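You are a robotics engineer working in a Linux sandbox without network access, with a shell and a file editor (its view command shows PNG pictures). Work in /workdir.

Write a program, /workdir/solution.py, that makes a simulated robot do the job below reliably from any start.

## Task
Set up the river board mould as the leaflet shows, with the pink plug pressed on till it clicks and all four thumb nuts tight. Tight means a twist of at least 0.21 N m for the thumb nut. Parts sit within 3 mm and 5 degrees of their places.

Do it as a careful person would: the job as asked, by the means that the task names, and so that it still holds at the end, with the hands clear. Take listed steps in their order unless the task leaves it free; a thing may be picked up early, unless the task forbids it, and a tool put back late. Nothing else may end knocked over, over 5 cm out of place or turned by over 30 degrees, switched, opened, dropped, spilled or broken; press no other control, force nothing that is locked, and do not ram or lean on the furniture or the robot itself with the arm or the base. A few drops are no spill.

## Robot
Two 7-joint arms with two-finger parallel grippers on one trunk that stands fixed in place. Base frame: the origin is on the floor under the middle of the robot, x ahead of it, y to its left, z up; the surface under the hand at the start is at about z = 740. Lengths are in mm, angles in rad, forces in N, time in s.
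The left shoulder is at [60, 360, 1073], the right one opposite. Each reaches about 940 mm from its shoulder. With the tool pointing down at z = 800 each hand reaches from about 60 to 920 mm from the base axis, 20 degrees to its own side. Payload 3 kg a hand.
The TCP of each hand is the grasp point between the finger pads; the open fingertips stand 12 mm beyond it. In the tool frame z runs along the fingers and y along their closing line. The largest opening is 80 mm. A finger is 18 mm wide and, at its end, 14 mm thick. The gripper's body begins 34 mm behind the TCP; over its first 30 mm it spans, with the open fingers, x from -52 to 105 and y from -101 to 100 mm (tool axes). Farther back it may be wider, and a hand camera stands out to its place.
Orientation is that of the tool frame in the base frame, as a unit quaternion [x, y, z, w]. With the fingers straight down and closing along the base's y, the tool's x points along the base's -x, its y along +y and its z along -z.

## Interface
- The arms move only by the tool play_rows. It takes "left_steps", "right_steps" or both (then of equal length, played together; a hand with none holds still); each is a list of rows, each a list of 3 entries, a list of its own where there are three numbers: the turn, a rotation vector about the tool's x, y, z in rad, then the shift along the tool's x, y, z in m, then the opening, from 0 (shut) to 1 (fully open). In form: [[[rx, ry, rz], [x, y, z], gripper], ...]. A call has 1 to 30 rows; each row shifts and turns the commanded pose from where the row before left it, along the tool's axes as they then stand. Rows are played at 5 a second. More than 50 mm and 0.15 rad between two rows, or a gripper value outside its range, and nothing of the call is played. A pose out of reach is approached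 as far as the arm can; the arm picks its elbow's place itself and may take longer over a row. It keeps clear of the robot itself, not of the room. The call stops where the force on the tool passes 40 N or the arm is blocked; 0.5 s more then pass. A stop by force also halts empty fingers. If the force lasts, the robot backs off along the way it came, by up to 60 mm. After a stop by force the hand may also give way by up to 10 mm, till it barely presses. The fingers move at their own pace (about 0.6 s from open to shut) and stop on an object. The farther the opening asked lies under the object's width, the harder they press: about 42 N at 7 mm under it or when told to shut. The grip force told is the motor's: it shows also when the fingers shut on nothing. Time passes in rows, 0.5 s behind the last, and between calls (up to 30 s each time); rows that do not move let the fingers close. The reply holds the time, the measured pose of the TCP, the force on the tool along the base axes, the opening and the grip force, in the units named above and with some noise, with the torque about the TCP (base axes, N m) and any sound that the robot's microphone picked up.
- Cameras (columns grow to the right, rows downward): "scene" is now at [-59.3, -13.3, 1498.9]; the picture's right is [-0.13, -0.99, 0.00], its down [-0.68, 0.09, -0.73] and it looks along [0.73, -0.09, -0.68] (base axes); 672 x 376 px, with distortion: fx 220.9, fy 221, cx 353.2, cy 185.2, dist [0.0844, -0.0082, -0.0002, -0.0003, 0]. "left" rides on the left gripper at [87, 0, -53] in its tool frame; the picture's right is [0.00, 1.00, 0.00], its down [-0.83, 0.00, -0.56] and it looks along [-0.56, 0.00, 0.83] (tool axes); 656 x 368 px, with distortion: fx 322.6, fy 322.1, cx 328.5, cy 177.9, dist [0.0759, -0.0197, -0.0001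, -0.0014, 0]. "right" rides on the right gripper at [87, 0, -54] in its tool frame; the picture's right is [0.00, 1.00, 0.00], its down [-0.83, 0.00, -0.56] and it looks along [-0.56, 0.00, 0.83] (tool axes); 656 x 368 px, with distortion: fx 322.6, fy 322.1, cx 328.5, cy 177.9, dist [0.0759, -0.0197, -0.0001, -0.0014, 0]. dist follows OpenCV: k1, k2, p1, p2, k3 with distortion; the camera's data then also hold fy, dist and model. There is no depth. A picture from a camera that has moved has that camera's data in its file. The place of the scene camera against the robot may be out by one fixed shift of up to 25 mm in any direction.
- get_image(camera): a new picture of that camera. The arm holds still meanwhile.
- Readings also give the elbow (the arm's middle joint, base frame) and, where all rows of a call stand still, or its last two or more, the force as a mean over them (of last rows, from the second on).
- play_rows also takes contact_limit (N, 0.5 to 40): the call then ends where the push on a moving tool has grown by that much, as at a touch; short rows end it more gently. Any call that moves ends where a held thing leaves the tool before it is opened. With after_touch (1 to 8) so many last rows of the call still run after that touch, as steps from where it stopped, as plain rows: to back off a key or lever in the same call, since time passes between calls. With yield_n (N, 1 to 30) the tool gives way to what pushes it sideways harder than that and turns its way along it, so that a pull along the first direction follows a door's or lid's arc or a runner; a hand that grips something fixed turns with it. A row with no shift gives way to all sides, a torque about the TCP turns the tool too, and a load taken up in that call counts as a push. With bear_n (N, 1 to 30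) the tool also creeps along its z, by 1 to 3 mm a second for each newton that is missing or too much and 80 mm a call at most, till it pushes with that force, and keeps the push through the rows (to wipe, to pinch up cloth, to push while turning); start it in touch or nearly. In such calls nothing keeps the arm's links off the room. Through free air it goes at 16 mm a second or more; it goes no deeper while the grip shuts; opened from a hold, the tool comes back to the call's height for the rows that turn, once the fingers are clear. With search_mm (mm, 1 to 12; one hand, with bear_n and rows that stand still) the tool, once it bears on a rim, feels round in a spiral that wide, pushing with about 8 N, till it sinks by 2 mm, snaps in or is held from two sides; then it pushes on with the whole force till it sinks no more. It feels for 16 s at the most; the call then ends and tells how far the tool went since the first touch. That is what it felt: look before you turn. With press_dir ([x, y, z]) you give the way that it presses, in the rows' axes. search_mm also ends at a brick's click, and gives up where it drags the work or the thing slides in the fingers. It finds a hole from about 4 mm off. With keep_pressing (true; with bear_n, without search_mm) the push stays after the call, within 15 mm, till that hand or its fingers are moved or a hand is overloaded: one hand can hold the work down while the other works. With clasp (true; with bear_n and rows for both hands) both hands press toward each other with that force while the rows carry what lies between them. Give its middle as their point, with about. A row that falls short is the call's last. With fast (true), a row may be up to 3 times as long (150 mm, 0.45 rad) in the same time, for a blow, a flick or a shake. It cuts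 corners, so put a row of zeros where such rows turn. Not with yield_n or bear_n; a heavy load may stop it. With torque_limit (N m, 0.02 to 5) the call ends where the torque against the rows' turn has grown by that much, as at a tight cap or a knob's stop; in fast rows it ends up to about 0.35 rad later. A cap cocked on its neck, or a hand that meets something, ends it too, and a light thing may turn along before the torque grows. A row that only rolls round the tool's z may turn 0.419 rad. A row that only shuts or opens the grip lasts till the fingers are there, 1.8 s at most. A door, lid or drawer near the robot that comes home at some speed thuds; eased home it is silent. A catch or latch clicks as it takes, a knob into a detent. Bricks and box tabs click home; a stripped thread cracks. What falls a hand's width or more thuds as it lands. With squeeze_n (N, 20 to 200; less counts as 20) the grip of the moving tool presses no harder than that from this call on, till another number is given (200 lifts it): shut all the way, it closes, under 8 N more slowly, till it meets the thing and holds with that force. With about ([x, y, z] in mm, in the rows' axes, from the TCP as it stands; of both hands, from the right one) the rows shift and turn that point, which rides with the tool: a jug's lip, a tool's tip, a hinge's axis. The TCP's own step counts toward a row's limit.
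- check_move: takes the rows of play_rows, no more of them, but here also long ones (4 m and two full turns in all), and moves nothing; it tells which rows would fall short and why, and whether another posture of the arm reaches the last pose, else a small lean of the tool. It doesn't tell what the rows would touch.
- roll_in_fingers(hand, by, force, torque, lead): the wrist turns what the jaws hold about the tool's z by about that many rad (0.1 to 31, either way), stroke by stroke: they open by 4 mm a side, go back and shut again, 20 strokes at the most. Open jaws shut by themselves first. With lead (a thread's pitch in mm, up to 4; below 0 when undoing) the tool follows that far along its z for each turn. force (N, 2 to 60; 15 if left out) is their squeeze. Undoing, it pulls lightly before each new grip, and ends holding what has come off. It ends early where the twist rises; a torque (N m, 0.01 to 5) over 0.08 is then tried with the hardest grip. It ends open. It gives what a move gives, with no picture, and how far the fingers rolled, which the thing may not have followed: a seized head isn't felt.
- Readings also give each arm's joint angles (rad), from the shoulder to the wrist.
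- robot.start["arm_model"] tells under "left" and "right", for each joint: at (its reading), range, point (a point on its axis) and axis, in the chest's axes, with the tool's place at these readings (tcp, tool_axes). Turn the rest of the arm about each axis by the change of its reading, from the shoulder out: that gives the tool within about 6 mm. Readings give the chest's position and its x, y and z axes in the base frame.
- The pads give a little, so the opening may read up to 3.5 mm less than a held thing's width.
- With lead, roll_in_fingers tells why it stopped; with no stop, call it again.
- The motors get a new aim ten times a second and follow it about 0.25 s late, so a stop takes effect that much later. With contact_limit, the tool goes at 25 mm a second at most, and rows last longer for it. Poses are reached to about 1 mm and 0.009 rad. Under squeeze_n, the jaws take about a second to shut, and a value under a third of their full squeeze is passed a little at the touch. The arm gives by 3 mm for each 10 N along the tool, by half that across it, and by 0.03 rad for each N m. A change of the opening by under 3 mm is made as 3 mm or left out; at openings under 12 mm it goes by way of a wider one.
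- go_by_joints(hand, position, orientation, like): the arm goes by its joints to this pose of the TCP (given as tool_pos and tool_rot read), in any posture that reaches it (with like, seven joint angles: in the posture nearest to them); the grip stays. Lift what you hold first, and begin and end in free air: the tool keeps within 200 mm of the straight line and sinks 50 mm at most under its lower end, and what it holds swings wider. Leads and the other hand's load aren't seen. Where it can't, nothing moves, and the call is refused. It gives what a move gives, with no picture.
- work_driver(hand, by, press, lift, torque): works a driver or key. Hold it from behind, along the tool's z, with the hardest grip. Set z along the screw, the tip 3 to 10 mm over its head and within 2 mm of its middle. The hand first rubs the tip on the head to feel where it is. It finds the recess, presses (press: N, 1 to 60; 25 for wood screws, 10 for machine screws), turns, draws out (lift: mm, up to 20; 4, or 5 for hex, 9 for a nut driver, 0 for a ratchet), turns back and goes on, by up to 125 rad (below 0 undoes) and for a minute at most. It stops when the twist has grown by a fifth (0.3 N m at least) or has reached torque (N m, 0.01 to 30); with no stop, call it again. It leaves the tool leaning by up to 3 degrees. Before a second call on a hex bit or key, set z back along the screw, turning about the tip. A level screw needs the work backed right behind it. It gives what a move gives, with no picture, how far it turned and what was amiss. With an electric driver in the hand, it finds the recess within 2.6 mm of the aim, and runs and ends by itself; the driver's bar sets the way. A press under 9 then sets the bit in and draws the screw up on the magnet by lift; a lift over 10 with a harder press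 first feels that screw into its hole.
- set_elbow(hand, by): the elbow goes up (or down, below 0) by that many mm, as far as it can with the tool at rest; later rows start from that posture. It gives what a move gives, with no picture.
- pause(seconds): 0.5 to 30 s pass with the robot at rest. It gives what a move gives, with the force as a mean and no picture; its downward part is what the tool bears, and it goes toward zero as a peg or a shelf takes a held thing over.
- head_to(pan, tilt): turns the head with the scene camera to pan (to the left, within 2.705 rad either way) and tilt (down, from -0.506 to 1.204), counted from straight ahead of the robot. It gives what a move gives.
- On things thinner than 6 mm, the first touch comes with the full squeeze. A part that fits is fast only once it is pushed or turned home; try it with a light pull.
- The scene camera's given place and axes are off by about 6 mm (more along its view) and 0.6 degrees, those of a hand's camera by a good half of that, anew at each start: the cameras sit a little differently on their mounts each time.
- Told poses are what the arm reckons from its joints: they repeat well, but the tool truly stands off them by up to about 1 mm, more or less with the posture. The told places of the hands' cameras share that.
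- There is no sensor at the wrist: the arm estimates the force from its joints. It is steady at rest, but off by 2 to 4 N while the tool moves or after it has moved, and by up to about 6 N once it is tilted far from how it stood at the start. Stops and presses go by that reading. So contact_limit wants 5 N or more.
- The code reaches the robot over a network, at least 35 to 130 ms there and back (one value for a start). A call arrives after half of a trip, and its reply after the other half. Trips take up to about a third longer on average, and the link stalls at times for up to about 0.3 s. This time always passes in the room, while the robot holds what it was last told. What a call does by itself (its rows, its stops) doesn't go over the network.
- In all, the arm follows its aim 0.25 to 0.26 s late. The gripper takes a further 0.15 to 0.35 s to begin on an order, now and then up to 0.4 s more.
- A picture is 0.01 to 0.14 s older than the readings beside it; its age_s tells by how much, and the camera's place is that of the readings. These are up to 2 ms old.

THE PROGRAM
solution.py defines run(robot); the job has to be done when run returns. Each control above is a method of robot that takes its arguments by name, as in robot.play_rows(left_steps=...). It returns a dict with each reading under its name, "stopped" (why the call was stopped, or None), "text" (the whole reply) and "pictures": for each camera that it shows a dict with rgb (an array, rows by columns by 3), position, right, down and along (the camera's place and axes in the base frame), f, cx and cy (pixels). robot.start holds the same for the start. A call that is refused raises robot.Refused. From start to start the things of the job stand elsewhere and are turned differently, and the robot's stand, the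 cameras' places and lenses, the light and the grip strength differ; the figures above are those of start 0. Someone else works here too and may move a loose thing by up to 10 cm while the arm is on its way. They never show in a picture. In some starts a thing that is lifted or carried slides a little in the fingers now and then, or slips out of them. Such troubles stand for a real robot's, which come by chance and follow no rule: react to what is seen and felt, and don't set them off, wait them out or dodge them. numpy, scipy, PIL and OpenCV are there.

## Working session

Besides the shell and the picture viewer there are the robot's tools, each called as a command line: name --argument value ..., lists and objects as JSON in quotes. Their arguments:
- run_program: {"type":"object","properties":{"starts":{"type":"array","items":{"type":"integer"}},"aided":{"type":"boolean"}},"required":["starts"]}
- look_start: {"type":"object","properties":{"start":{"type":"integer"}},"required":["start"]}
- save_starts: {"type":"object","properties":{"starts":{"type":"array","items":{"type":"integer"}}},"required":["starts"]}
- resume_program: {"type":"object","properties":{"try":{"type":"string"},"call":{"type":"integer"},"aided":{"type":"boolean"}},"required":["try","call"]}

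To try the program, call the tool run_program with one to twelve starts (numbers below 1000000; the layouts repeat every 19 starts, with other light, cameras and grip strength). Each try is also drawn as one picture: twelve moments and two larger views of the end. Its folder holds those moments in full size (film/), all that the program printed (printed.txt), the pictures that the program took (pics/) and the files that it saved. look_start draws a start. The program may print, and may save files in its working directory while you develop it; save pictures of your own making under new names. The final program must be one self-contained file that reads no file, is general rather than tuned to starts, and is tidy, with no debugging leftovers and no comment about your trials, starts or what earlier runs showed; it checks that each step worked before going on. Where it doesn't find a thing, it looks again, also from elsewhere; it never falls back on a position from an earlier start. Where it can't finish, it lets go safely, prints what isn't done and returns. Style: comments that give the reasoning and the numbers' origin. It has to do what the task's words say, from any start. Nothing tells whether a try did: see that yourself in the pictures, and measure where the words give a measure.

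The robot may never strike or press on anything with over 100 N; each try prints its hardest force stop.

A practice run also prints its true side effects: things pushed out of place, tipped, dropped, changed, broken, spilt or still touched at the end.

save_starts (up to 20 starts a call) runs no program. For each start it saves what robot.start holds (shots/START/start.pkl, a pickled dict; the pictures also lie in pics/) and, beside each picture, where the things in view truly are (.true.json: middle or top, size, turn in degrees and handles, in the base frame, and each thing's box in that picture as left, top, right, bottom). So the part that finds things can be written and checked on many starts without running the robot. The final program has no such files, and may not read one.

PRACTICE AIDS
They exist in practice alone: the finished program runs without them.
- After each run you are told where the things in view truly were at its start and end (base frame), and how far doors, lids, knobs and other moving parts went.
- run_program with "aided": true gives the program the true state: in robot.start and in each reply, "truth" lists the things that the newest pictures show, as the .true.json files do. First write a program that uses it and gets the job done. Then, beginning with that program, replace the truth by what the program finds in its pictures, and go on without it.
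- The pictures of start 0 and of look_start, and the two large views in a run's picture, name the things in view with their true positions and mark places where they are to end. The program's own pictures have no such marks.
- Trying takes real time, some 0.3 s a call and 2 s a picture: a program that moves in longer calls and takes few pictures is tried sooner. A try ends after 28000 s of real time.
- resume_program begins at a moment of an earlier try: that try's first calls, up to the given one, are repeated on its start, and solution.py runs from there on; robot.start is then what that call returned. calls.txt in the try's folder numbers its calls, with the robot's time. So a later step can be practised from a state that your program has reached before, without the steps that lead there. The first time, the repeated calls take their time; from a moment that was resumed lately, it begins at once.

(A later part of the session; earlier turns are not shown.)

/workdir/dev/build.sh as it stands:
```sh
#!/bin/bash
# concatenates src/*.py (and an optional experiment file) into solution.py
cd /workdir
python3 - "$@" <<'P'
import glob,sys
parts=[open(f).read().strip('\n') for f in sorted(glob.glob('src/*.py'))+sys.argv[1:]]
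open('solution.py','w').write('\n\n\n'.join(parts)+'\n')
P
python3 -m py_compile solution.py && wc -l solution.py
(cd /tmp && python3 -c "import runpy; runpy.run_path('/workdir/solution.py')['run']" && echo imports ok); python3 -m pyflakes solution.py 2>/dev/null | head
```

View /workdir/runs/040_start63/film.png

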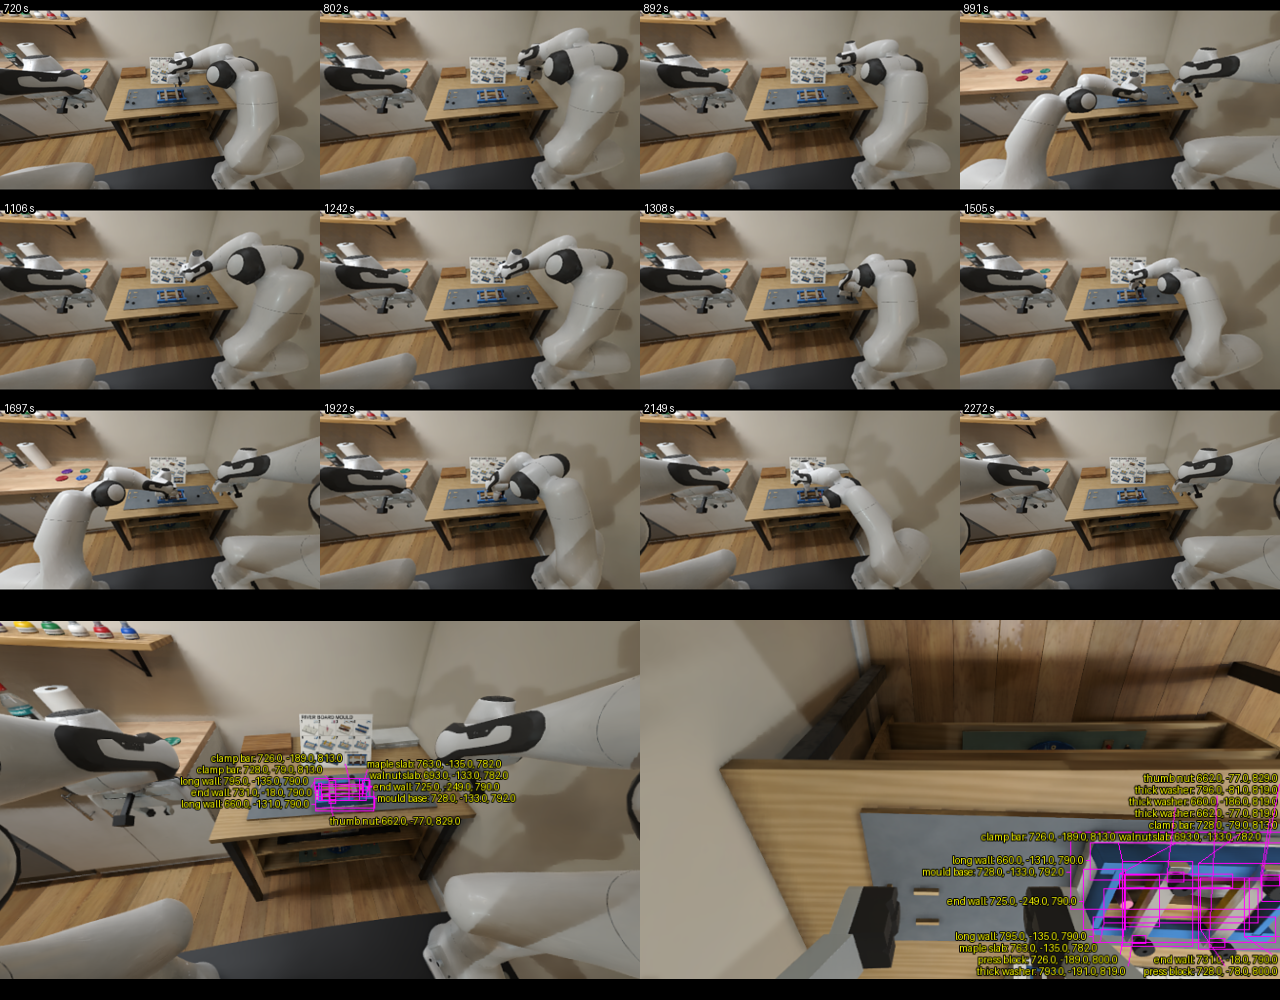

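```bash
cd /workdir; sed -n 1,36p runs/040_start63/log.txt | cut -c1-200; echo ...; sed -n 96,162p runs/040_start63/log.txt | cut -c1-200
```

```text
1 paus {seconds: 0.5} t 721.6 [ 723.1 -188.   918.9] F [ 1.  -1.  -1.2] J [0.1 0.7 0.2]  gap 30.4 0.0  
2 play {right: 12} t 724.7 [ 774.7 -562.6  887.4] F [ 1.4 -0.5 -1. ] J [-0.3  0.8  0. ]  gap 27.5 0.1  
3 image right
  fit 0 approach washer 1 sup 1.00 [-0.72  0.68  0.01 -0.   -0.    0.  ] 0.0s
4 play {right: 5} t 726.5 [ 774.6 -561.2  797.9] F [ 0.8 -1.3  0.8] J [-0.3  1.   0.1]  gap 27.5 0.0  
5 image right
  fit 1 approach washer 1 sup 0.99 [ 0.46  0.21  0.19 -0.   -0.   -0.  ] 0.0s
6 play {right: 9, contact_limit: 10} t 729.1 [ 774.8 -560.9  769.7] F [ 1.  -0.2  1.3] J [-0.3  1.   0.1]  gap 27.5 0.1  
7 play {right: 3} t 730.7 [ 774.8 -561.   769.6] F [ 1.1 -0.3  1.2] J [-0.3  1.   0.1]  gap 16.1 41.7  
8 play {right: 11} t 733.6 [ 775.1 -561.1  887.7] F [ 0.9 -0.6 -0.5] J [-0.3  0.8  0.1]  gap 16.1 42.3  
9 image right
  fit 2 <genexpr> washer 1 sup 1.00 [-0.05  0.05 -0.08 -0.02 -0.    0.  ] 0.0s
  fit 3 <genexpr> washer 1 sup 1.00 [ 0.23  0.1  -0.35 -0.08 -0.35  0.  ] 0.0s
# held [ 0.74  0.05 -0.54 -0.02  0.11 -0.  ] sup 1.00 1.00
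10 play {right: 23} t 739.0 [ 751.4 -310.8  778.5] F [ 2.4 -1.3 -0.1] J [-0.3  0.9  0.4]  gap 16.1 42.2  
11 play {right: 9, contact_limit: 8} t 741.4 [ 751.1 -310.4  764.9] F [2.  0.8 0.8] J [-0.2  0.9  0.4]  gap 16.1 42.1  
12 play {right: 3} t 742.8 [ 751.6 -310.3  764.9] F [ 0.  -1.8 -0.9] J [-0.2  0.9  0.4]  gap 24.0 0.1  
13 play {right: 10} t 745.4 [ 751.2 -310.9  887.8] F [-0.1 -0.2 -0.9] J [-0.3  0.7  0.4]  gap 24.0 0.1  
14 play {right: 14} t 748.9 [ 715.2 -432.8  975.3] F [ 0.2  0.5 -0.7] J [-0.2  0.5  0.2]  gap 79.9 0.1  
15 image right
16 play {right: 15} t 752.6 [ 759.9 -509.9  974.7] F [0.6 0.3 0.4] J [-0.4  0.6  0.3]  gap 79.9 0.1  
17 image right
18 play {right: 13} t 756.0 [ 757.7 -302.6  980. ] F [ 1.6 -0.9 -1.6] J [-0.5  0.5  0.6]  gap 79.9 0.1  
19 image right
20 play {right: 26} t 762.0 [ 439.3 -448.6 1032.5] F [ 0.6  0.  -0.5] J [-0.6 -0.5  0.3]  gap 79.9 0.0  
21 go_b {hand: right, position: [440.1, -450.0, 1033.1], like: [0.2, -0.02, 0.07, 2.3, 0.0, 0.86, 0.27], orientation: [0.0, 1.0, 0.0, 0.0]} t 763.8 [ 439.8 -449.9 1032.8] F [ 0.1 -0.4  1.2] J [ 0.  -0
22 play {left: 13} t 767.0 [729.3 161.7 980. ] F [ 0.4  0.6 -0.5] J [ 0.3  0.7 -0. ]  gap 80.1 0.0  
23 image left
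24 play {left: 15} t 770.8 [775.8 247.5 980.1] F [ 0.   1.4 -1.1] J [0.1 0.7 0.1]  gap 80.1 0.1  
25 image left
26 play {left: 13} t 774.1 [769.7  40.7 985.9] F [1.2 0.7 0.2] J [0.2 0.7 0.3]  gap 80.1 0.1  
27 image left
28 play {left: 26} t 780.1 [ 439.4  449.8 1033.3] F [ 0.3  1.2 -0.1] J [-0.2 -0.4 -0.1]  gap 80.1 0.0  
# stock 20s [ 731.73 -132.08  752.56    0.     -0.     -1.63] {} [-0.36  0.99 -3.73 -0.   -0.   -0.18] [ 4.09  1.42  3.18 -0.18  0.15 -0.33]
#    thum[-15,431,0,0] thum[-38,371,0,0] thum[-39,-372,0,0] thum[-16,-431,-1,0] wash[24,-180,4,105] wash[120,-428,8,0] wash[121,427,8,0] wash[56,428,9,0] stic[51,370,0,90] stic[131,370,0,90] stic[49,-
# ==== washer [ 56. 428.] -> [-67.  55.] left [0. 0. 9.] [-31.63   0.    -0.  ] 37.03
...
68 play {left: 3} t 864.6 [666.3 -76.  833.1] F [0.2 0.7 0.3] J [0.4 1.  0.4]  gap 23.5 0.0  
69 play {left: 6} t 866.5 [666.6 -75.8 887.7] F [ 1.   0.7 -1.5] J [0.4 0.9 0.4]  gap 23.5 0.1  
# ==== washer [  25. -178.] -> [ 67. -55.] right [ 0.   0.  12.4] [13.41 -0.   -0.  ] 94.39
70 play {left: 17} t 870.8 [ 440.8  449.3 1034.7] F [ 0.9 -0.3 -0.7] J [-0.3 -0.4  0.1]  gap 23.5 0.1  
71 play {right: 14} t 874.2 [ 751.8 -311.8  888.3] F [ 2.4 -0.3 -0.4] J [-0.   0.6  0.1]  gap 28.2 0.1  
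72 image right
  fit 16 approach washer 1 sup 1.00 [-0.85 -0.32 -0.06  0.    0.   -0.  ] 0.0s
73 play {right: 5} t 876.0 [ 752.6 -311.7  796.8] F [-1.  -1.3 -0.5] J [-0.   0.8  0.1]  gap 28.2 0.0  
74 image right
  fit 17 approach washer 1 sup 0.97 [-0.55  0.18 -0.41  0.    0.    0.  ] 0.0s
75 play {right: 10, contact_limit: 10} t 878.9 [ 752.8 -312.6  768.1] F [ 1.  -1.2  0.8] J [-0.   0.9  0.1]  gap 28.2 0.0  
76 play {right: 3} t 880.7 [ 752.8 -312.6  768.1] F [ 0.9 -1.1  0.8] J [-0.   0.9  0.1]  gap 0.0 31.9  
# TROUBLE take the fingers missed the washer
77 play {right: 3} t 882.3 [ 752.8 -312.6  768.1] F [ 0.9 -1.2  0.8] J [-0.   0.9  0.1]  gap 5.9 0.0  
78 play {right: 10} t 884.9 [ 753.4 -312.7  887. ] F [-0.9 -0.6 -1.9] J [-0.   0.7  0.1]  gap 5.9 0.0  
79 play {right: 12} t 888.0 [ 741.5 -409.9  974.9] F [-0.8  0.3 -0.4] J [ 0.   0.6 -0.1]  gap 79.4 0.1  
80 image right
81 play {right: 15} t 891.7 [ 799.5 -468.3  974.4] F [ 0.7 -0.2 -1.9] J [-0.2  0.7  0.1]  gap 79.4 0.0  
82 image right
83 play {right: 13} t 895.1 [ 780.6 -266.   979.7] F [ 0.6 -0.6  0.5] J [-0.3  0.5  0.4]  gap 79.4 0.0  
84 image right
85 play {right: 28} t 901.5 [ 440.5 -450.1 1033.8] F [ 0.2  1.4 -0.1] J [-0.3 -0.4  0. ]  gap 79.4 0.1  
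86 play {left: 14} t 904.9 [750.  137.9 979.7] F [ 1.4  1.7 -1.4] J [0.1 0.8 0.3]  gap 80.1 0.0  
87 image left
88 play {left: 15} t 908.6 [811.9 204.3 980.3] F [ 1.2 -0.1  0.9] J [-0.   0.9  0.5]  gap 80.1 0.0  
89 image left
90 play {left: 13} t 912.0 [791.2   2.  985.8] F [0.4 0.5 0.6] J [0.  0.9 0.7]  gap 80.1 0.2  
91 image left
92 play {left: 28} t 918.4 [ 439.8  449.8 1032.2] F [ 0.2 -0.8  0.4] J [-0.5 -0.5  0.3]  gap 80.1 0.1  
# stock 21s [ 731.54 -132.11  752.56    0.      0.     -1.68] {} [-0.36  0.99 -3.73 -0.   -0.   -0.18] [ 4.09  1.42  3.18 -0.18  0.15 -0.33]
#    thum[-15,431,0,0] thum[-38,372,0,0] thum[-38,-372,0,0] thum[-15,-431,-1,0] wash[120,-428,8,0] wash[120,427,8,0] wash[25,-178,0,0] stic[50,370,0,90] stic[130,370,0,90] stic[50,-371,0,90] stic[130,
# ==== washer [  25. -178.] -> [ 67. -55.] right [ 0.   0.  12.4] [13.32 -0.   -0.  ] 123.83
93 play {right: 14} t 928.0 [ 751.4 -310.6  887.8] F [ 0.2 -0.2 -0.4] J [-0.1  0.7  0.2]  gap 28.6 0.0  
94 image right
  fit 18 approach washer 1 sup 1.00 [ 0.32 -0.08  0.08  0.    0.    0.  ] 0.0s
95 play {right: 5} t 929.9 [ 751.2 -311.   792.4] F [ 1.   0.  -0.3] J [-0.1  0.8  0.2]  gap 28.6 0.0  
96 image right
  fit 19 approach washer 1 sup 0.97 [ 0.04 -0.47  0.25  0.    0.   -0.  ] 0.0s
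97 play {right: 9, contact_limit: 10} t 932.5 [ 751.2 -311.1  764.7] F [1.3 0.8 0.2] J [-0.1  0.9  0.2]  gap 28.6 0.1  
98 play {right: 3} t 934.3 [ 751.1 -311.1  764.7] F [1.3 0.8 0.2] J [-0.1  0.9  0.2]  gap 15.8 42.1  
99 play {right: 12} t 937.3 [ 751.4 -311.6  887.6] F [-0.2 -0.6  0.1] J [-0.1  0.7  0.2]  gap 15.8 41.8  
100 image right
  fit 20 <genexpr> washer 1 sup 0.99 [-0.1   0.11 -0.16 -0.01 -0.03  0.  ] 0.0s
  fit 21 <genexpr> washer 1 sup 0.99 [ 0.36  0.14 -0.52 -0.02 -0.37 -0.  ] 0.0s
# held [-0.05  0.11 -0.56 -0.01 -0.28  0.  ] sup 0.99 0.99
101 play {right: 14} t 940.9 [ 751.4 -149.   887.1] F [ 1.2 -0.4 -0.2] J [ 0.3  0.7 -0. ]  gap 15.6 42.0  
102 image right
  fit 22 <genexpr> washer 1 sup 1.00 [-0.    0.06 -0.03 -0.02 -0.02 -0.  ] 0.0s
  fit 23 <genexpr> washer 1 sup 1.00 [ 0.41  0.08 -0.33 -0.02 -0.09 -0.  ] 0.0s
# held [-0.05  0.17 -0.59 -0.03 -0.29  0.  ] sup 1.00 1.00
  fit 24 find_mould mould base 13 sup 0.96 [-0.48  0.31 -0.19 -0.01 -0.   -0.01] 0.5s
103 play {right: 7} t 943.7 [ 796.2 -189.6  854. ] F [0.3 0.9 0.3] J [ 0.2  0.9 -0. ]  gap 15.6 41.8  
104 image right
  fit 25 <genexpr> washer 1 sup 0.94 [ 0.01  0.01 -0.01 -0.01 -0.01 -0.  ] 0.0s
  fit 26 <genexpr> washer 1 sup 0.97 [ 0.37  0.01 -0.28 -0.01  0.01 -0.  ] 0.0s
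# held [-0.04  0.18 -0.59 -0.03 -0.3   0.  ] sup 0.94 0.97
  fit 27 find_mould mould base 13 sup 0.96 [-0.11  0.07 -0.13 -0.   -0.    0.02] 1.0s
105 play {right: 3} t 946.1 [ 796.3 -189.6  849.4] F [0.3 0.1 1.2] J [ 0.2  0.9 -0. ]  gap 15.6 41.7  
106 play {right: 3} t 947.3 [ 796.3 -188.8  849.4] F [ 0.5 -0.6  0.5] J [ 0.2  0.9 -0. ]  gap 15.6 41.6  
107 play {right: 3} t 948.5 [ 796.3 -188.8  849.5] F [ 0.3 -0.7  0.5] J [ 0.2  0.9 -0. ]  gap 15.6 41.8  
108 play {right: 3} t 949.8 [ 796.2 -188.8  849.5] F [ 0.2 -1.1  0.1] J [ 0.2  0.9 -0. ]  gap 15.6 42.4  
109 play {right: 3} t 951.0 [ 796.2 -188.8  849.5] F [ 0.2 -1.   0.1] J [ 0.2  0.9 -0. ]  gap 15.8 42.3  
110 play {right: 13, contact_limit: 8} t 954.2 [ 796.4 -189.3  832.9] F [ 0.2 -1.5  1.5] J [ 0.2  0.9 -0. ]  gap 15.8 42.1  
# lowered True rise 13.3 [ 0.09 -0.44  0.24 -0.01 -0.3   0.23]
111 play {right: 3} t 955.6 [ 796.3 -189.   832.3] F [ 1.5 -0.7  0.9] J [ 0.2  1.  -0. ]  gap 23.8 0.0  
112 play {right: 6} t 957.5 [ 796.4 -189.2  887.6] F [ 0.6 -0.2 -0.3] J [ 0.2  0.9 -0. ]  gap 23.8 0.1  
# ==== washer [121. 427.] -> [-67. -55.] left [-1.9   0.    8.59] [-46.67  -0.   -15.  ] 149.43
```

```bash
cd /workdir; cat src/35_search.py src/50_plan.py
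```

```text
# ---------------------------------------------------------------- finding
# The pictures are laid onto the level plane of a part's top. Only what truly lies in that plane
# falls on the same spot in all of them, and there the top's outline and hue are looked for.

MAT_THICKNESS = 12
ON_THE_MAT = (-50, 131)                     # along the mould's x, a part's middle is well on it
SEARCH = (330, 620)                         # how far from the base parts are looked for, along x, y


def plan_view(views, plane, xs, ys, kind):
    """For each cell of a plane: its edge's doubled angle as a vector, and how near its hue is."""
    points = carry(plane, np.stack([*np.meshgrid(xs, ys), np.zeros((len(ys), len(xs)))], axis=-1))
    total, seen = np.zeros((len(ys), len(xs), 3), np.float32), 0
    for view in views:
        pixels = view.project(points)
        colours = np.log(view.sample(pixels) + 5)
        dy, dx = np.gradient(colours, axis=(0, 1))
        edge = np.dstack([dot(dx, dx) - dot(dy, dy), 2 * dot(dx, dy)])
        edge /= norm(edge, axis=2, keepdims=True) + 0.07 ** 2     # a step of 7 % counts half
        miss = (colours[..., ::2] - colours[..., 1:2] - kind.hue) / kind.hue_spread
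        distance = norm(points - view.camera[:3, 3], axis=2)      # near views are the sharp ones
        weight = (view.contains(pixels) * distance ** -4)[..., None]
        total += weight * np.dstack([edge, np.exp(-0.5 * dot(miss, miss))])
        seen += weight
    return total / (seen + 1e-20)


def candidates(kind, views, ground, half_size, cell, count):
    """The likeliest poses of a part that lies on a level ground, with their scores up to 1."""
    edges = kind.shape.edges
    edges = edges[(abs(edges[:, 1, 2]) < 0.1) & (edges[:, 2, 2] > -0.5)]
    top = np.median(edges[:, 0, 2])
    edges = edges[abs(edges[:, 0, 2] - top) < 1]
    radius = norm(edges[:, 0, :2], axis=1).max()
    reach = int(radius / cell) + 2
    xs, ys = (cell * np.arange(-half // cell - reach, half // cell + reach) for half in half_size)
    plan = plan_view(views, ground @ shift(0, 0, top), xs, ys, kind).astype(np.float32)
    xs, ys = xs[reach:-reach], ys[reach:-reach]
    yaws = np.arange(0, kind.period or 1e-6, 2 * cell / radius)
    best, best_yaw = np.zeros((2, len(ys), len(xs)), np.float32)
    for yaw in yaws:
        points, out = (carry(turn(0, 0, yaw), v) for v in (edges[:, 0], np.cross(edges[:, 1], UP)))
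        template = np.zeros((2 * reach + 1, 2 * reach + 1, 3), np.float32)
        for channel, where, value in ((0, points, out[:, 0] ** 2 - out[:, 1] ** 2),
                                      (1, points, 2 * out[:, 0] * out[:, 1]),
                                      (2, points - 1.5 * cell * out, 1)):
            column, row = np.rint(where[:, :2].T / cell).astype(int) + reach
            np.add.at(template[..., channel], (row, column), value / len(edges) / 2)
        score = cv2.matchTemplate(plan, template, cv2.TM_CCORR)
        best_yaw[score > best] = yaw
        best = np.maximum(best, score)
    rows, columns = np.nonzero((best > 0) & (best == cv2.dilate(best, np.ones((7, 7)))))
    found = [(best[i, j], ground @ level(xs[j], ys[i], 0, best_yaw[i, j]))
             for i, j in zip(rows, columns)]
    return sorted(found, key=lambda candidate: -candidate[0])[:count]


def fits_between(thing, others, overlap=1.5):
    """Whether a thing can lie where it seems to, and is not one of the others seen again."""
    return all(other.distance(thing.shape, thing.pose) > -overlap
               and (other.kind is not thing.kind or norm((other.pose - thing.pose)[:3, 3]) > 10)
               for other in others)


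def can_rest(thing, mat, others):
    """Whether something bears a thing up; a part that the leaflet pictures would seem to float."""
    low = carry(thing.pose, thing.shape.skin)[:, 2].min() < mat[2, 3] + STICK.size[2] + 2
    return fits_between(thing, others) and (low or not fits_between(thing, others, -4))


def both_ways(kind, frame):
    """A rough outline does not tell a part from the same part turned round."""
    return [Thing(kind, frame @ turn(0, 0, yaw)) for yaw in kind.facings]


def find(kind, count, views, mat, known):
    """Up to so many parts of a kind on the mat, beside the things that are known.

    Bars and washers may lie on sticks. A part counts only if its whole model fits two views or
    more: its score and its support, each up to 1, have to average three quarters.
    """
    fits = []
    for height in (STICK.size[2], 0) if kind in (BAR, WASHER) else (0,):
        ground = mat @ shift(0, 0, height)
        for score, frame in candidates(kind, views, ground, SEARCH, 2, count + 14):
            if score > 0.45 and fits_between(Thing(kind, frame), known):
                for guess in both_ways(kind, frame):
                    fit = Fit([guess], views, known, lying(kind, 1.5, 1, 1.5))
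                    fits.append((score + fit.support * (fit.views > 1), Thing(kind, fit.pose)))
    found = []
    for merit, thing in sorted(fits, key=lambda fit: -fit[0]):
        if merit > 1.5 and len(found) < count and fits_between(thing, known + found):
            found.append(thing)
    return found


def find_fallen(kind, views, mat, known):
    """A part that has fallen off the mat or onto other things, where it may lean; or None."""
    grounds = [mat @ shift(0, 0, height) for height in np.arange(-MAT_THICKNESS, BAR_TOP + 2, 5)]
    cell = 3 if kind.period else 2
    guesses = [(score, frame) for ground in grounds
               for score, frame in candidates(kind, views, ground, SEARCH, cell, 12)
               if fits_between(Thing(kind, frame), known, 6)]
    # A long part may have one end on a ledge, such as the mat's edge.
    lean = np.arctan((MAT_THICKNESS + 2) / kind.size[0]) if kind.period else 12 * DEG
    spread = np.array([2.5, 2.5, 3, 10 * DEG, lean, 2 * DEG if kind.period else 1e-6])
    best, most = None, 0.7
    for _, frame in sorted(guesses, key=lambda guess: -guess[0])[:16]:
        for thing in both_ways(kind, frame):
            for share in (1, 0.6, 0.3):
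                fit = Fit([thing], views, known, share * spread)
                thing.pose = fit.pose
            if lean_of(thing.pose) < 0.3 * lean:        # too little to tell from lying flat
                thing.pose = level(*thing.pose[:3, 3], yaw_of(thing.pose))
            if fit.support > most and fit.views > 1 and can_rest(thing, mat, known):
                best, most = thing, fit.support
    return best


def find_on_rim(kind, views, mat, known):
    """A washer or nut that stands on its rim on the mat, where it shows as a blot; or None."""
    radius, thickness = kind.size[0] / 2, kind.size[2]
    ground = mat @ shift(np.mean(ON_THE_MAT), 0, radius - thickness / 2)
    blots = [frame for _, frame in candidates(kind, views, ground, (110, 430), 2, 200)
             if fits_between(Thing(kind, frame), known, 0)]
    best, most = None, 0.7
    for blot, yaw in itertools.product(blots[:8], np.arange(12) * 30 * DEG):
        middle = level(*blot[:2, 3], mat[2, 3] + radius, yaw)
        thing = Thing(kind, middle @ turn(0, QUARTER, 0) @ shift(0, 0, -thickness / 2))
        fit = Fit([thing], views, known, [3, 3, 0.5, 1e-3, 1e-3, 10 * DEG], middle)
        thing.pose = fit.pose
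        if fit.support > most and fit.views > 2 and fits_between(thing, known, -2):
            best, most = thing, fit.support
    return best
# ---------------------------------------------------------------- choosing a grip

ROOM = 1.5                                  # the least room between the hand and anything
HOVER = ROOM + 0.6                          # a height at which the fingertips surely have that
TAKING, LEAVING = 10.0, 6.0                 # the opening beyond a part's width
CARRY = 135.0                               # the TCP over the mat: a held wall clears the studs
TILTS = np.arange(-25, 31, 5) * DEG


class Hold:
    """A way to hold a part from above, across its width, at a place x along it.

    The hand may tilt about its closing line, which reaches farther; it grips less well then.
    """

    def __init__(self, kind, x, tip, tilt, yaw):
        def span(half):
            outline = kind.shape.edges[:, 0]
            return outline[abs(outline[:, 0] - x) < half, 1]

        self.width, contact = np.ptp(span(PAD)), (max(tip, 0) + kind.size[2]) / 2
        self.taking, self.leaving = self.width + TAKING, self.width + LEAVING
        centre = (x, span(PAD).min() + self.width / 2, contact)
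        self.x, self.tilt, self.lowest = x, tilt, tip - PAD * abs(np.sin(tilt))
        self.tool = upright(centre, yaw, tilt) @ shift(0, 0, (contact - tip) / np.cos(tilt) - TIP)
        # Where the fingertips reach under the part, it is let go that much over its place.
        self.drop = max(0.0, HOVER - self.lowest)
        # A slab swivels in the fingers where its wavy edge meets only the rim of a pad.
        slant = (self.width - np.ptp(span(4))) * bool(kind.period)
        self.cost = abs(x) / 40 + abs(tilt) / (15 * DEG) + abs(tip - kind.tips[0]) / 6 + 3 * slant

    def holding(self, gap):
        """Whether shut fingers have the part; the pads give by up to 3.5 mm."""
        return -4.5 < gap - self.width < 2


class Touch:
    """Stands in for a hold: the shut fingers hover over the middle of a part's top."""

    taking = leaving = drop = lowest = 0.0

    def __init__(self, kind, tilt, yaw):
        self.tool = (upright((0, 0, kind.size[2] + HOVER), yaw, tilt)
                     @ shift(PAD * np.sign(tilt), 0, -TIP))
        self.cost = abs(tilt) / (15 * DEG)


@functools.lru_cache(maxsize=None)
def holds(kind, farthest=40):
    """More than 40 mm from its middle a long part may droop, so that is only a last resort."""
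    offsets = [x for x in range(-farthest, farthest + 1, 5)
               if not x or (kind.period and abs(x) + PAD < kind.size[0] / 2)]
    ways = list(itertools.product(offsets, kind.tips, TILTS, kind.facings))
    if kind is WASHER:                      # flat on the mat, the pads' lower corners have to do
        ways += [(-6 * np.sign(tilt), kind.tips[1] + PAD * abs(np.sin(tilt)), tilt, 0)
                 for tilt in TILTS if tilt]
    return [Hold(kind, *way) for way in ways]


def touches(kind):
    return [Touch(kind, tilt, yaw) for tilt in TILTS for yaw in np.arange(4) * QUARTER]


def has_room(tool, opening, things, floor):
    hand = hand_shape(round(opening))
    nearest_first = sorted(things, key=lambda thing: norm(thing.pose[:3, 3] - tool[:3, 3]))
    return (carry(tool, hand.skin)[:, 2].min() > floor + ROOM
            and all(thing.distance(hand, tool) > ROOM for thing in nearest_first))


class Move:
    """One arm's way to bring a thing from its origin to a goal."""

    def __init__(self, cost, arm, hold, thing, take, leave):
        self.cost, self.arm, self.hold, self.thing = cost, arm, hold, thing
        self.grasp = inverse(thing.pose) @ take     # the tool in the thing's frame, as planned
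        self.held = inverse(self.grasp)             # the thing in the tool's frame, as last seen
        self.origin, self.goal = thing.pose, leave @ self.held
        self.seat = None                            # the goal in the mould's frame, if it is there


def best_move(arms, thing, goal, ways, others, mat):
    """The easiest move of a thing to a goal by one of some holds, or None if there is none."""
    kind, options = thing.kind, []
    for arm in arms:
        ends = []
        for frame, leaving in ((thing.pose, False), (goal, True)):
            tools = np.array([frame @ spin for spin in kind.turns]) @ np.array(
                [shift(0, 0, hold.drop * leaving) @ hold.tool for hold in ways])[:, None]
            raised = tools.copy()
            raised[..., 2, 3] = mat + CARRY
            strain = np.maximum(arm.strain(tools), arm.strain(raised))
            costs = np.where(strain < 1, 1.5 * strain + 0.05 * abs(arm.posture(tools)[1]), np.inf)
            ends.append([[(cost[i], tool[i]) for i in np.argsort(cost) if cost[i] < np.inf]
                         for cost, tool in zip(costs, tools)])
        options += [(hold.cost + takes[0][0] + leaves[0][0], arm, hold, takes, leaves)
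                    for hold, takes, leaves in zip(ways, *ends) if takes and leaves]

    def first_free(poses, opening, frame, allowance=0.0):
        things, floor = others + [Thing(kind, frame)], min(mat, frame[2, 3])
        return next((tool for _, tool in poses
                     if has_room(shift(0, 0, allowance) @ tool, opening, things, floor)), None)

    for cost, arm, hold, takes, leaves in sorted(options, key=lambda option: option[0]):
        # In taking a thing, the fingertips may all but touch what it lies on.
        take = first_free(takes, hold.taking, thing.pose, hold.drop * (hold.lowest > 0))
        leave = None if take is None else first_free(leaves, hold.leaving, goal)
        if leave is not None:
            return Move(cost, arm, hold, thing, take, leave)
    return None
```

```bash
cd /workdir; cat src/30_vision.py
```

```text
# ---------------------------------------------------------------- seeing
# Things are measured by fitting their models to the edges in the hand cameras' pictures.

class View:
    """A picture with the pose at which it was taken: the tool's, or else the head camera's."""

    def __init__(self, arm, picture):
        self.arm = arm
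        if arm:                             # shapes ride on the tool, each at a pose of its own
            self.tool, self.riders = arm.tool, [(finger_shape(round(arm.gap), 1.0), np.eye(4))]
        else:
            axes = [picture[axis] for axis in ("right", "down", "along")]
            self.tool = pose(np.transpose(axes), picture["position"])
        self.focal = np.array([picture["f"], picture["fy"]])
        self.centre = np.array([picture["cx"], picture["cy"]])
        self.lens = picture["dist"]
        self.image = cv2.GaussianBlur(picture["rgb"].astype(np.float32), (0, 0), 0.7)
        self.size = np.array(self.image.shape[1::-1])
        self.nudge = np.eye(4)              # this posture's own error, where it is known

    @property
    def camera(self):
        return self.tool @ self.nudge @ self.arm.mount if self.arm else self.tool

    def project(self, points):
        """Pixels of points in the base frame; far off the picture for those it cannot show."""
        local = carry(inverse(self.camera), points)
        depth = np.maximum(local[..., 2], 1.0)
        x, y = np.clip(local[..., 0] / depth, -1.5, 1.5), np.clip(local[..., 1] / depth, -1.5, 1.5)
        k1, k2, p1, p2, k3 = self.lens
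        r2 = x * x + y * y
        gain = 1 + r2 * (k1 + r2 * (k2 + r2 * k3))
        bent = np.stack([x * gain + 2 * p1 * x * y + p2 * (r2 + 2 * x * x),
                         y * gain + 2 * p2 * x * y + p1 * (r2 + 2 * y * y)], axis=-1)
        return bent * self.focal + self.centre

    def contains(self, pixels, border=5):
        return np.all((pixels > border) & (pixels < self.size - border), axis=-1)

    def sample(self, pixels):
        pixels = pixels.astype(np.float32)
        colours = cv2.remap(self.image, pixels[..., 0], pixels[..., 1], cv2.INTER_LINEAR,
                            borderMode=cv2.BORDER_REPLICATE)
        return colours * self.arm.gain if self.arm else colours

    def shows(self, points, thing, others):
        """Which points on a thing are not hidden by itself, the hand or other things."""
        eye = self.camera[:3, 3]
        into = inverse(thing.pose)
        shown = ~thing.shape.hides(carry(into, eye), carry(into, points), -0.4)
        # An edge close beside another thing's outline is as good as hidden, but one that only
        # touches that thing is not: so the others are grown and the points drawn toward the eye.
        drawn = points + 3 * unit(eye - points)
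        for shape, frame in [(shape, self.tool @ held) for shape, held in self.riders] + [
                (other.shape, other.pose) for other in others if other is not thing]:
            into = inverse(frame)
            shown &= ~shape.hides(carry(into, eye), carry(into, drawn), 0.6)
        return shown


class Profiles:
    """The picture's edge strength across each visible edge sample of a thing."""

    STEP = 0.5                              # px between the values of a profile
    FAINT = 7.0                             # grey levels a px; the grain stays under that

    def __init__(self, view, thing, others, reach):
        eye = view.camera[:3, 3]
        edges = thing.shape.seen_from(carry(inverse(thing.pose), eye))
        edges = edges[view.contains(view.project(carry(thing.pose, edges[:, 0])))]
        points, vectors = carry(thing.pose, edges[:, 0]), edges[:, 1:6] @ thing.pose[:3, :3].T
        pixels = view.project(points)
        tangent = unit(view.project(points + 0.1 * vectors[:, 0]) - pixels)
        normal = tangent[:, ::-1] * [1, -1]
        keep = view.shows(points, thing, others)
        for face in (1, 2):                 # the two edges of a face seen edge on run together
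            width = abs(dot(view.project(points + vectors[:, face + 2]) - pixels, normal))
            keep &= (width > 3) | (width < 0.7) | (dot(vectors[:, face], eye - points) < 0)
        edges, points, pixels, tangent, normal = (
            values[keep] for values in (edges, points, pixels, tangent, normal))
        self.view, self.count, self.points, self.local = view, len(points), points, edges[:, 0]
        # px across the edge for a mm of shift along each base axis, and for a twist of the thing
        self.rate = np.stack([dot(view.project(points + 0.05 * axis) - pixels, normal) / 0.05
                              for axis in np.eye(3)], axis=-1)
        self.jacobian = self.twist_rate(thing.pose)
        # The models are good to a tenth of a millimetre, which counts close to the camera.
        self.slack = np.hypot(edges[:, 6, 0], 0.1) * norm(self.rate, axis=1)
        half = int(reach / self.STEP) + 2
        self.offsets = np.arange(-half, half + 1) * self.STEP
        self.strength = np.zeros((self.count, len(self.offsets)), np.float32)
        if self.count:
            line = pixels[:, None] + normal[:, None] * self.offsets[:, None]
            colours = sum(view.sample(line + k * tangent[:, None]) for k in (-1, 0, 1)) / 3
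            self.strength[:, 1:-1] = norm(colours[:, 2:] - colours[:, :-2], axis=2)

    def twist_rate(self, frame):
        """px across each edge for a twist of the thing in the axes of a frame."""
        rate = self.rate @ frame[:3, :3]
        return np.c_[rate, np.cross(carry(inverse(frame), self.points), rate)]

    def peaks(self):
        """From 0 to 1 at the strength's peaks: a strong edge counts little more than a fair one."""
        strength = self.strength
        top = (strength >= np.roll(strength, 1, 1)) & (strength >= np.roll(strength, -1, 1))
        return top * strength ** 2 / (strength ** 2 + (1.5 * self.FAINT) ** 2)

    def nearest(self, width):
        """The offset in px of the best edge near each sample, and its weight in a fit."""
        merit = self.peaks() * np.sqrt(self.strength) * np.exp(-0.5 * (self.offsets / width) ** 2)
        rows, best = np.arange(self.count), merit[:, 2:-2].argmax(axis=1) + 2
        before, peak, after = (self.strength[rows, best + k] for k in (-1, 0, 1))
        bend = np.minimum(before - 2 * peak + after, -1e-3)
        offset = self.offsets[best] + self.STEP * np.clip(0.5 * (before - after) / bend, -1, 1)
        variance = 0.3 ** 2 + self.slack ** 2 + (0.6 * self.FAINT / (peak + 0.1)) ** 2
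        weight = (merit[rows, best] > 0) / variance / (1 + (offset / width) ** 2 / variance) ** 2
        self.found = (peak > 0.7 * self.FAINT) & (abs(offset) < 1.2 + self.slack)
        return offset, weight / 4           # neighbouring samples share their errors


def best_twist(jacobian, peaks, spread):
    """The twist, within the spread, that lays the most edge samples on their profiles' peaks."""
    every = 1 + len(peaks) // 600
    jacobian, peaks = jacobian[::every] * spread / Profiles.STEP, peaks[::every].astype(np.float32)
    rows, middle = np.arange(len(peaks)), peaks.shape[1] // 2
    # Samples of a kind that is rare (the ends of a long part) count for more than the many others.
    share = dot(jacobian @ inverse(jacobian.T @ jacobian + np.eye(6)), jacobian)
    weight = np.sqrt(share) / np.sqrt(share).sum()

    def scores(trials, blur):
        kernel = np.exp(-0.5 * (np.arange(-12, 13) * Profiles.STEP / blur) ** 2)
        widened = np.max([np.roll(peaks, k - 12, 1) * v for k, v in enumerate(kernel)], axis=0)
        columns = np.clip(np.rint(trials @ jacobian.T).astype(int) + middle, 0, 2 * middle)
        return widened[rows, columns] @ weight - 0.004 * dot(trials, trials)

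    # From coarse to fine: each round scatters new trials about the best of the last.
    random = np.random.default_rng(0)
    trials = np.vstack([np.zeros(6), random.normal(size=(2500, 6)) * 1.2])
    for blur, keep in ((2.0, 60), (1.4, 30), (1.0, 15), (0.8, 1)):
        best = trials[np.argsort(-scores(trials, blur))[:keep]]
        scatter = inverse(jacobian.T @ jacobian / len(rows) / (3 * blur) ** 2 + 3 * np.eye(6))
        trials = np.vstack([best, best[random.integers(keep, size=1200)]
                            + random.multivariate_normal(np.zeros(6), scatter, 1200)])
    return best[0] * spread


def adjust(twists, spreads, terms):
    """One least-squares step for some twists, each expected to lie within its spread.

    A term holds the numbers of the twists that it depends on, the px across some edges for these
    twists, and the edges' offsets and weights.
    """
    scale = spreads.ravel()
    matrix, vector = np.eye(scale.size), -twists.ravel() / scale
    for numbers, jacobian, offset, weight in terms:
        index = np.add.outer(6 * np.array(numbers), np.arange(6)).ravel()
        jacobian = jacobian * scale[index]
        matrix[np.ix_(index, index)] += jacobian.T * weight @ jacobian
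        vector[index] += jacobian.T @ (weight * offset)
    return twists + spreads * np.linalg.solve(matrix, vector).reshape(-1, 6)


class Fit:
    """The motion that lays the edges of a group of things on those in some views.

    The spread says how far off the group may be: shifts and turns along the axes of the frame
    (the first thing's, if none is given). The other things have a little play against the first.
    The support is the share of the models' edges that the pictures then show.
    """

    PLAY = 0.3                              # mm; the holes are 0.6 to 2 mm wider than the studs

    def __init__(self, group, views, others, spread, frame=None):
        frame = group[0].pose if frame is None else frame
        others = [other for other in others if other not in group]
        spreads = np.array([spread] + [
            np.array([1, 1, 0.5, 1e-3, 1e-3, 2 / thing.kind.size[0] if thing.kind.period else 1e-6])
            * self.PLAY * (1e-3 if thing is group[0] else 1) for thing in group])
        twists = np.zeros_like(spreads)
        self.support, self.views = 0.0, 0

        def place():
            self.twist = twists[0]
            self.motion = frame @ from_twist(self.twist) @ inverse(frame)
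            self.poses = [self.motion @ thing.pose @ from_twist(own)
                          for thing, own in zip(group, twists[1:])]
            self.pose = self.poses[0]

        def measure(reach):
            place()
            trial = [Thing(thing.kind, where) for thing, where in zip(group, self.poses)]
            profiles = [(number, Profiles(view, thing, trial + others, reach))
                        for view in views for number, thing in enumerate(trial, 1)]
            return [(number, p, p.twist_rate(self.motion @ frame))
                    for number, p in profiles if p.count]

        seen = measure(1)
        if seen:
            jacobian = np.vstack([rate for _, _, rate in seen])
            wander = norm(jacobian * spread, axis=1).max()
            peaks = np.vstack([p.peaks() for _, p, _ in measure(min(3 * wander + 6, 60))])
            twists[0] = best_twist(jacobian, peaks, spreads[0])
        for width in (2.0, 1.5, 1.2, 1.0):
            seen = measure(3)
            if not seen:
                break
            terms = [((0, number), np.c_[rate, p.jacobian], *p.nearest(width))
                     for number, p, rate in seen]
            twists = adjust(twists, spreads, terms)
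            found = np.hstack([p.found for _, p, _ in seen])
            sharp = np.hstack([1 / (1 + 2 * p.slack) for _, p, _ in seen])
            self.support = found @ sharp / sharp.sum()
            self.views = len({p.view for _, p, _ in seen if p.count > 15})
        place()


def lying(kind, mm, degrees, height=0.6):
    """The spread of a thing that lies flat."""
    return [mm, mm, height, 0.05 * DEG, 0.05 * DEG, degrees * DEG if kind.period else 1e-6]


def plain(fit, kind):
    """Whether a thing is plainly there. A long part fits half its edges even when it has been
    moved along itself; a small shiny one may lose half of them to the glare."""
    return fit.support > (0.7 if kind.period else 0.4)


def calibrate(views, things, widths):
    """Finds how the cameras sit on the hands, together with the poses of things that lie flat.

    From differently turned views the things agree only if the mounts are right. Each view may be
    off by the arm's own error in that posture; the things share one error in height.
    """
    arms = list(dict.fromkeys(view.arm for view in views))
    blocks = arms + views + things + ["height"]
    # The robot's description has the mounts off by 4 mm and the arm by up to 1 mm.
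    spreads = np.array([[4, 4, 4, DEG, DEG, DEG]] * len(arms)
                       + [[0.4, 0.4, 0.4, 0.08 * DEG, 0.08 * DEG, 0.08 * DEG]] * len(views)
                       + [[10, 10, 0.1, 1e-4, 1e-4, 5 * DEG]] * len(things)
                       + [[1e-3, 1e-3, 10, 1e-5, 1e-5, 1e-5]])
    twists = np.zeros((len(blocks), 6))
    twists[:len(arms + views)] = ([to_twist(inverse(MOUNT) @ arm.mount) for arm in arms]
                                  + [to_twist(view.nudge) for view in views])
    first = [thing.pose for thing in things]
    for width in widths:
        terms = []
        for view, thing in itertools.product(views, things):
            guess = thing.pose
            if width > 3:                   # far off as yet: let this view find the thing by itself
                thing.pose = Fit([thing], [view], things, [5, 5, 4, 1e-3, 1e-3, DEG]).pose
            p = Profiles(view, thing, things, 3)
            if p.count:
                offset, weight = p.nearest(min(width, 2))
                offset += dot(p.rate, p.points - carry(guess, p.local))
                terms.append(([blocks.index(block) for block in (view.arm, view, thing, "height")],
                              np.c_[-p.twist_rate(view.camera), -p.twist_rate(view.tool),
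                                    p.jacobian, p.twist_rate(np.eye(4))], offset, weight))
            thing.pose = guess
        twists = adjust(twists, spreads, terms)
        change = dict(zip(blocks, map(from_twist, twists)))
        for arm in arms:
            arm.mount = MOUNT @ change[arm]
        for view in views:
            view.nudge = change[view]
        for thing, frame in zip(things, first):
            thing.pose = shift(0, 0, change["height"][2, 3]) @ frame @ change[thing]
```

```bash
cd /workdir; cat src/40_arm.py; awk 'length>100' src/*.py
```

```text
# ---------------------------------------------------------------- the arms

DOWN = pose(np.diag([-1.0, 1.0, -1.0]))     # fingers down, closing along y
FULL_OPENING = 80.0
ROW_MM, ROW_RAD = 40.0, 0.13                # under the 50 mm and 0.15 rad that a row may have
LOADED_MM = 25.0                            # a row with a part in the hand
SETTLE_ROWS = 2                             # with a call's last 0.5 s, time to come to rest
STRETCH = 709.0                             # shoulder to wrist; the arm gives up at 715
# The hand camera as the robot's description gives it: right, down, along and place.
MOUNT = pose(Rotation.from_matrix([[0, -0.827, -0.562], [1, 0, 0], [0, -0.562, 0.827]])
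             .as_matrix(), (86.6, 0, -53.3))


class Trouble(Exception):
    """A step that could not be done."""


def upright(position, yaw, tilt=0.0):
    """A tool pose; a tilt above 0 lifts the camera and makes it look more steeply down."""
    return level(*position, yaw) @ turn(0, tilt, 0) @ DOWN


class Arm:
    def __init__(self, robot, name):
        self.robot, self.name = robot, name
        self.side = 1 if name == "left" else -1
        model, chest = robot.start["arm_model"][name], robot.start["chest position"]
        self.shoulder = np.add(chest, model["point"][1])
        wrist = np.array(model["tool_axes"]) @ np.subtract(model["point"][5], model["tcp"])
        self.wrist_out, self.wrist_back = norm(wrist[:2]), -wrist[2]
        # The last joint reads 0 with the camera toward the shoulder; the arms are mirrored.
        self.roll_range = sorted(self.side * np.array(model["range"][6]))
        self.mount = MOUNT
        self.gain = np.ones(3, np.float32)  # evens out the camera's brightness and colour cast
        self.snapped = False                # whether the microphone has heard a push fit go home
        self.read(robot.start)
        self.load = None                    # the move whose thing it holds
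        self.aim = self.tool                # rows count from the commanded pose, so track it
        self.opening = min(self.gap, FULL_OPENING)
        self.home = upright(self.shoulder + [380, 90 * self.side, -40], 0)
        self.first_joints = self.joints

    def read(self, reply):
        rotation = Rotation.from_quat(reply[self.name + "_tool_rot"]).as_matrix()
        self.tool = pose(rotation, reply[self.name + "_tool_pos"])
        self.gap = reply[self.name + "_finger_gap"]
        self.joints = list(reply[self.name + "_joint angles"])
        self.snapped |= "snap" in reply["text"]
        return reply

    # -- reach

    def posture(self, tools):
        """How far the wrist is from the shoulder, and the last joint's angle, at tool poses."""
        to_shoulder = self.shoulder - tools[..., :3, 3]
        x, y, z = np.einsum("...ij,...i->j...", tools[..., :3, :3], to_shoulder)
        middle = np.mean(self.roll_range)
        return (np.hypot(np.hypot(x, y) - self.wrist_out, z + self.wrist_back),
                middle + wrap(np.arctan2(y, x) - middle))

    def strain(self, tools):
        """0 for an easy pose, rising to 1 at the limits of reach; above 1 is out of reach."""
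        stretch, roll = self.posture(tools)
        spare = np.minimum(roll - self.roll_range[0], self.roll_range[1] - roll)
        return np.max([0 * roll, 1 + (stretch - STRETCH) / 25, 1 + (5 - spare / DEG) / 15], axis=0)

    @property
    def drift(self):
        """The upper arm's twist: 0 with the elbow straight up. It grows over many moves, till the
        elbow sticks out sideways or a joint comes to its end."""
        return abs(self.joints[2])

    def heading(self, tool):
        """The tool's yaw, unwound the way that the last joint has to go, and its tilt."""
        toward = tool[:2, 3] - self.shoulder[:2]
        natural = np.arctan2(toward[1], toward[0]) + self.posture(tool)[1]
        yaw = natural + wrap(yaw_of(tool @ DOWN) - natural)
        return np.r_[yaw, to_twist(turn(0, 0, -yaw) @ tool @ DOWN)[3:5]]

    def line(self, start, goal, step=ROW_MM):
        """Poses from start to goal, one for each row. A thing that is held level stays level."""
        a, b = (np.r_[frame[:3, 3], self.heading(frame)] for frame in (start, goal))
        count = int(np.ceil(max(norm((b - a)[:3]) / step, norm((b - a)[3:]) / ROW_RAD, 1e-6)))
        return [level(*p[:4]) @ turn(p[4], p[5], 0) @ DOWN
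                for p in np.linspace(a, b, count + 1)[1:]]

    # -- moves

    def play(self, poses, **options):
        """Plays one row for each pose and tells why they were stopped, if they were."""
        for first in range(0, len(poses), 30):
            rows, start = [], self.aim
            for frame in poses[first:first + 30]:
                twist = to_twist(inverse(self.aim) @ frame)
                rows.append([twist[3:].tolist(), (twist[:3] / 1000).tolist(),
                             float(self.opening / FULL_OPENING)])
                self.aim = frame
            reply = self.read(self.robot.play_rows(**{self.name + "_steps": rows}, **options))
            stopped = reply["stopped"]
            if stopped and "on the row's line" in stopped:
                way = unit(self.aim[:3, 3] - start[:3, 3])
                self.aim = shift(*way * dot(way, self.tool[:3, 3] - start[:3, 3])) @ start
            elif stopped or "bear_n" in options:
                self.aim = self.tool
            if stopped and "left the tool" in stopped:
                raise Trouble(f"the part slipped out of the {self.name} hand")
            if stopped:
                return stopped
        return None

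    def glide(self, *goals, step=ROW_MM, settle=SETTLE_ROWS, **options):
        """Goes through the goals in straight lines and comes to rest at the last."""
        poses = [self.aim]
        for goal in goals:
            poses += self.line(poses[-1], goal, step)
        return self.play(poses[1:] + poses[-1:] * settle, **options)

    def move(self, *goals, exact=False):
        """A move through free air, corrected by the pose that the arm then tells.

        The joints stick and slip, so half a millimetre is as exact as it gets.
        """
        step = LOADED_MM if self.load else ROW_MM
        stopped = self.glide(*goals, step=step)
        for _ in range(4):
            miss = to_twist(inverse(goals[-1]) @ self.tool)
            if stopped or (norm(miss[:2]) < (0.5 if exact else 2) and abs(miss[2]) < 2
                           and norm(miss[3:]) < (0.25 if exact else 0.6) * DEG):
                break
            self.aim = self.tool
            stopped = self.glide(goals[-1], step=step)
        if stopped or norm(self.tool[:3, 3] - goals[-1][:3, 3]) > 3.5:
            raise Trouble(f"the {self.name} hand did not get where it should: {stopped}")

    def centre(self, goal):
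        """Takes out the sideways lag that the arm gathers on a long way down."""
        for _ in range(2):
            miss = (goal - self.tool)[:2, 3]
            if norm(miss) > 0.7:
                self.glide(shift(*miss, 0) @ self.aim)

    def go_home(self):
        """Goes out of the way, and there takes up the posture that it had at first."""
        if not np.allclose(self.aim, self.home, atol=3):
            self.move(self.home)
        if self.drift > 0.3:
            with contextlib.suppress(self.robot.Refused):     # then the posture has to do as it is
                self.read(self.robot.go_by_joints(
                    hand=self.name, position=self.home[:3, 3].tolist(), like=self.first_joints,
                    orientation=Rotation.from_matrix(self.home[:3, :3]).as_quat().tolist()))
                self.aim = self.tool

    def wiggle(self, depth):
        """Sinks along a small rosette, so that a part finds a gap that it just misses.

        A radius of 1.4 mm is a little more than the arm takes up before its joints move at all.
        """
        angles = np.arange(11) * 150 * DEG
        corners = np.r_[0, 1.4 * np.exp(1j * angles), 0]
        shares = np.linspace(0, 1, 25)[1:]
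        path = np.interp(shares, np.linspace(0, 1, len(corners)), corners)
        poses = [shift(point.real, point.imag, -depth * share) @ self.aim
                 for point, share in zip(path, shares)]
        self.play(poses + poses[-1:] * SETTLE_ROWS)

    def grip(self, opening):
        self.opening = float(np.clip(opening, 0, FULL_OPENING))
        self.play([self.aim] * 3)

    def roll(self, by, **options):
        reply = self.read(self.robot.roll_in_fingers(hand=self.name, by=by, **options))
        self.aim, self.opening = self.tool, self.gap
        return reply

    def look_at(self, point, distance, yaw, tilt):
        """Looks at a point from a distance, or as near to that as the arm reaches with ease."""
        inward = unit((self.shoulder - point) * [1, 1, 0])
        for short, lean in itertools.product(range(0, 400, 30), (0, -10, 10, -20, 20)):
            tool = upright((0, 0, 0), yaw, tilt + lean * DEG)
            tool[:3, 3] = point + short * inward - carry(tool @ self.mount, [0, 0, distance])
            if self.strain(tool) < 0.9:
                self.move(tool)
                break
        return self.look()

    def look(self):
        self.view = View(self, self.robot.get_image(camera=self.name)["pictures"][self.name])
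        return self.view
```

```bash
cd /workdir; cp -r src dev/src_041; dev/build.sh dev/log.py dev/x3.py; cat dev/dg.sh; cat dev/chk.py
```

```text
1889 solution.py
imports ok
#!/bin/bash
# short digest of runs: dev/dg.sh 017
for d in /workdir/runs/$1*; do f=$d/log.txt; echo "$(basename $d): go_by $(grep -c '^[0-9]* go_b' $f) reach $(grep -c REACH $f) maxJ3 $(grep -o 'J \[[^]]*\]' $f | tr -d 'J[]' | awk '{a=$3<0?-$3:$3; if(a>m)m=a} END{print m}') tight $(grep -c 'tight True' $f) $(grep -c 'heard.*thud' $f) thuds"
grep -n "^# \(TROUBLE\|lowered F\|checked F\|tight F\)\|REFUSED\|Error\|left the tool" $f | sed 's/  */ /g; s/F \[.*stopped in/../; s/; the commanded pose is now the measured one//' | cut -c1-140; done
# usage: paste "truly, at the end" lines on stdin; prints each part's error in the mould frame
import sys,re,numpy as np
P={'long wall':[(-67,0),(67,0)],'end wall':[(0,116),(0,-116)],'walnut slab':[(-35.6,0)],'maple slab':[(34.8,0)],'press block':[(0,55),(0,-55)],'clamp bar':[(0,55),(0,-55)],'thick washer':[(x,y) for x in(-67,67) for y in(55,-55)],'mould base':[(0,0)]}; P['thumb nut']=P['thick washer']
Z={'long wall':790,'end wall':790,'walnut slab':782,'maple slab':782,'press block':800,'clamp bar':813,'thick washer':819,'thumb nut':829,'mould base':792}
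for l in sys.stdin:
    T=[(n.strip(),np.array(eval(p)),float(a)) for n,p,a in re.findall(r'([a-z ]+) middle (\[.*?\]), turned (\S+)',l)]
    if not T: continue
    b=T[0]; a=np.radians(b[2]+90); R=np.array([[np.cos(a),-np.sin(a)],[np.sin(a),np.cos(a)]])
    L=np.array([(p[:2]-b[1][:2])@R for n,p,_ in T]); G=np.array([min(P[n],key=lambda g:np.hypot(*(q-g))) for (n,_,_),q in zip(T,L)],float)
    k=[i for i,t in enumerate(T) if 'slab' not in t[0] and 'block' not in t[0]]
    z,g=L[:,0]+1j*L[:,1],G[:,0]+1j*G[:,1]; r=np.sum((g[k]-g[k].mean())*np.conj(z[k]-z[k].mean())); r/=abs(r); e=(z-z[k].mean())*r+g[k].mean()-g
    print(l[:l.find('mould')][:12],len(T),'max other %.1f'%abs(e[k]).max(),'dz',max(abs(p[2]-Z[n]) for n,p,_ in T),'dyaw',max(abs((y-b[2]+45)%90-45) for n,_,y in T if 'washer' not in n and 'thumb' not in n),*['%s(%.1f,%.1f)'%(T[i][0][:6],e[i].real,e[i].imag) for i in range(len(T)) if i not in k])
```

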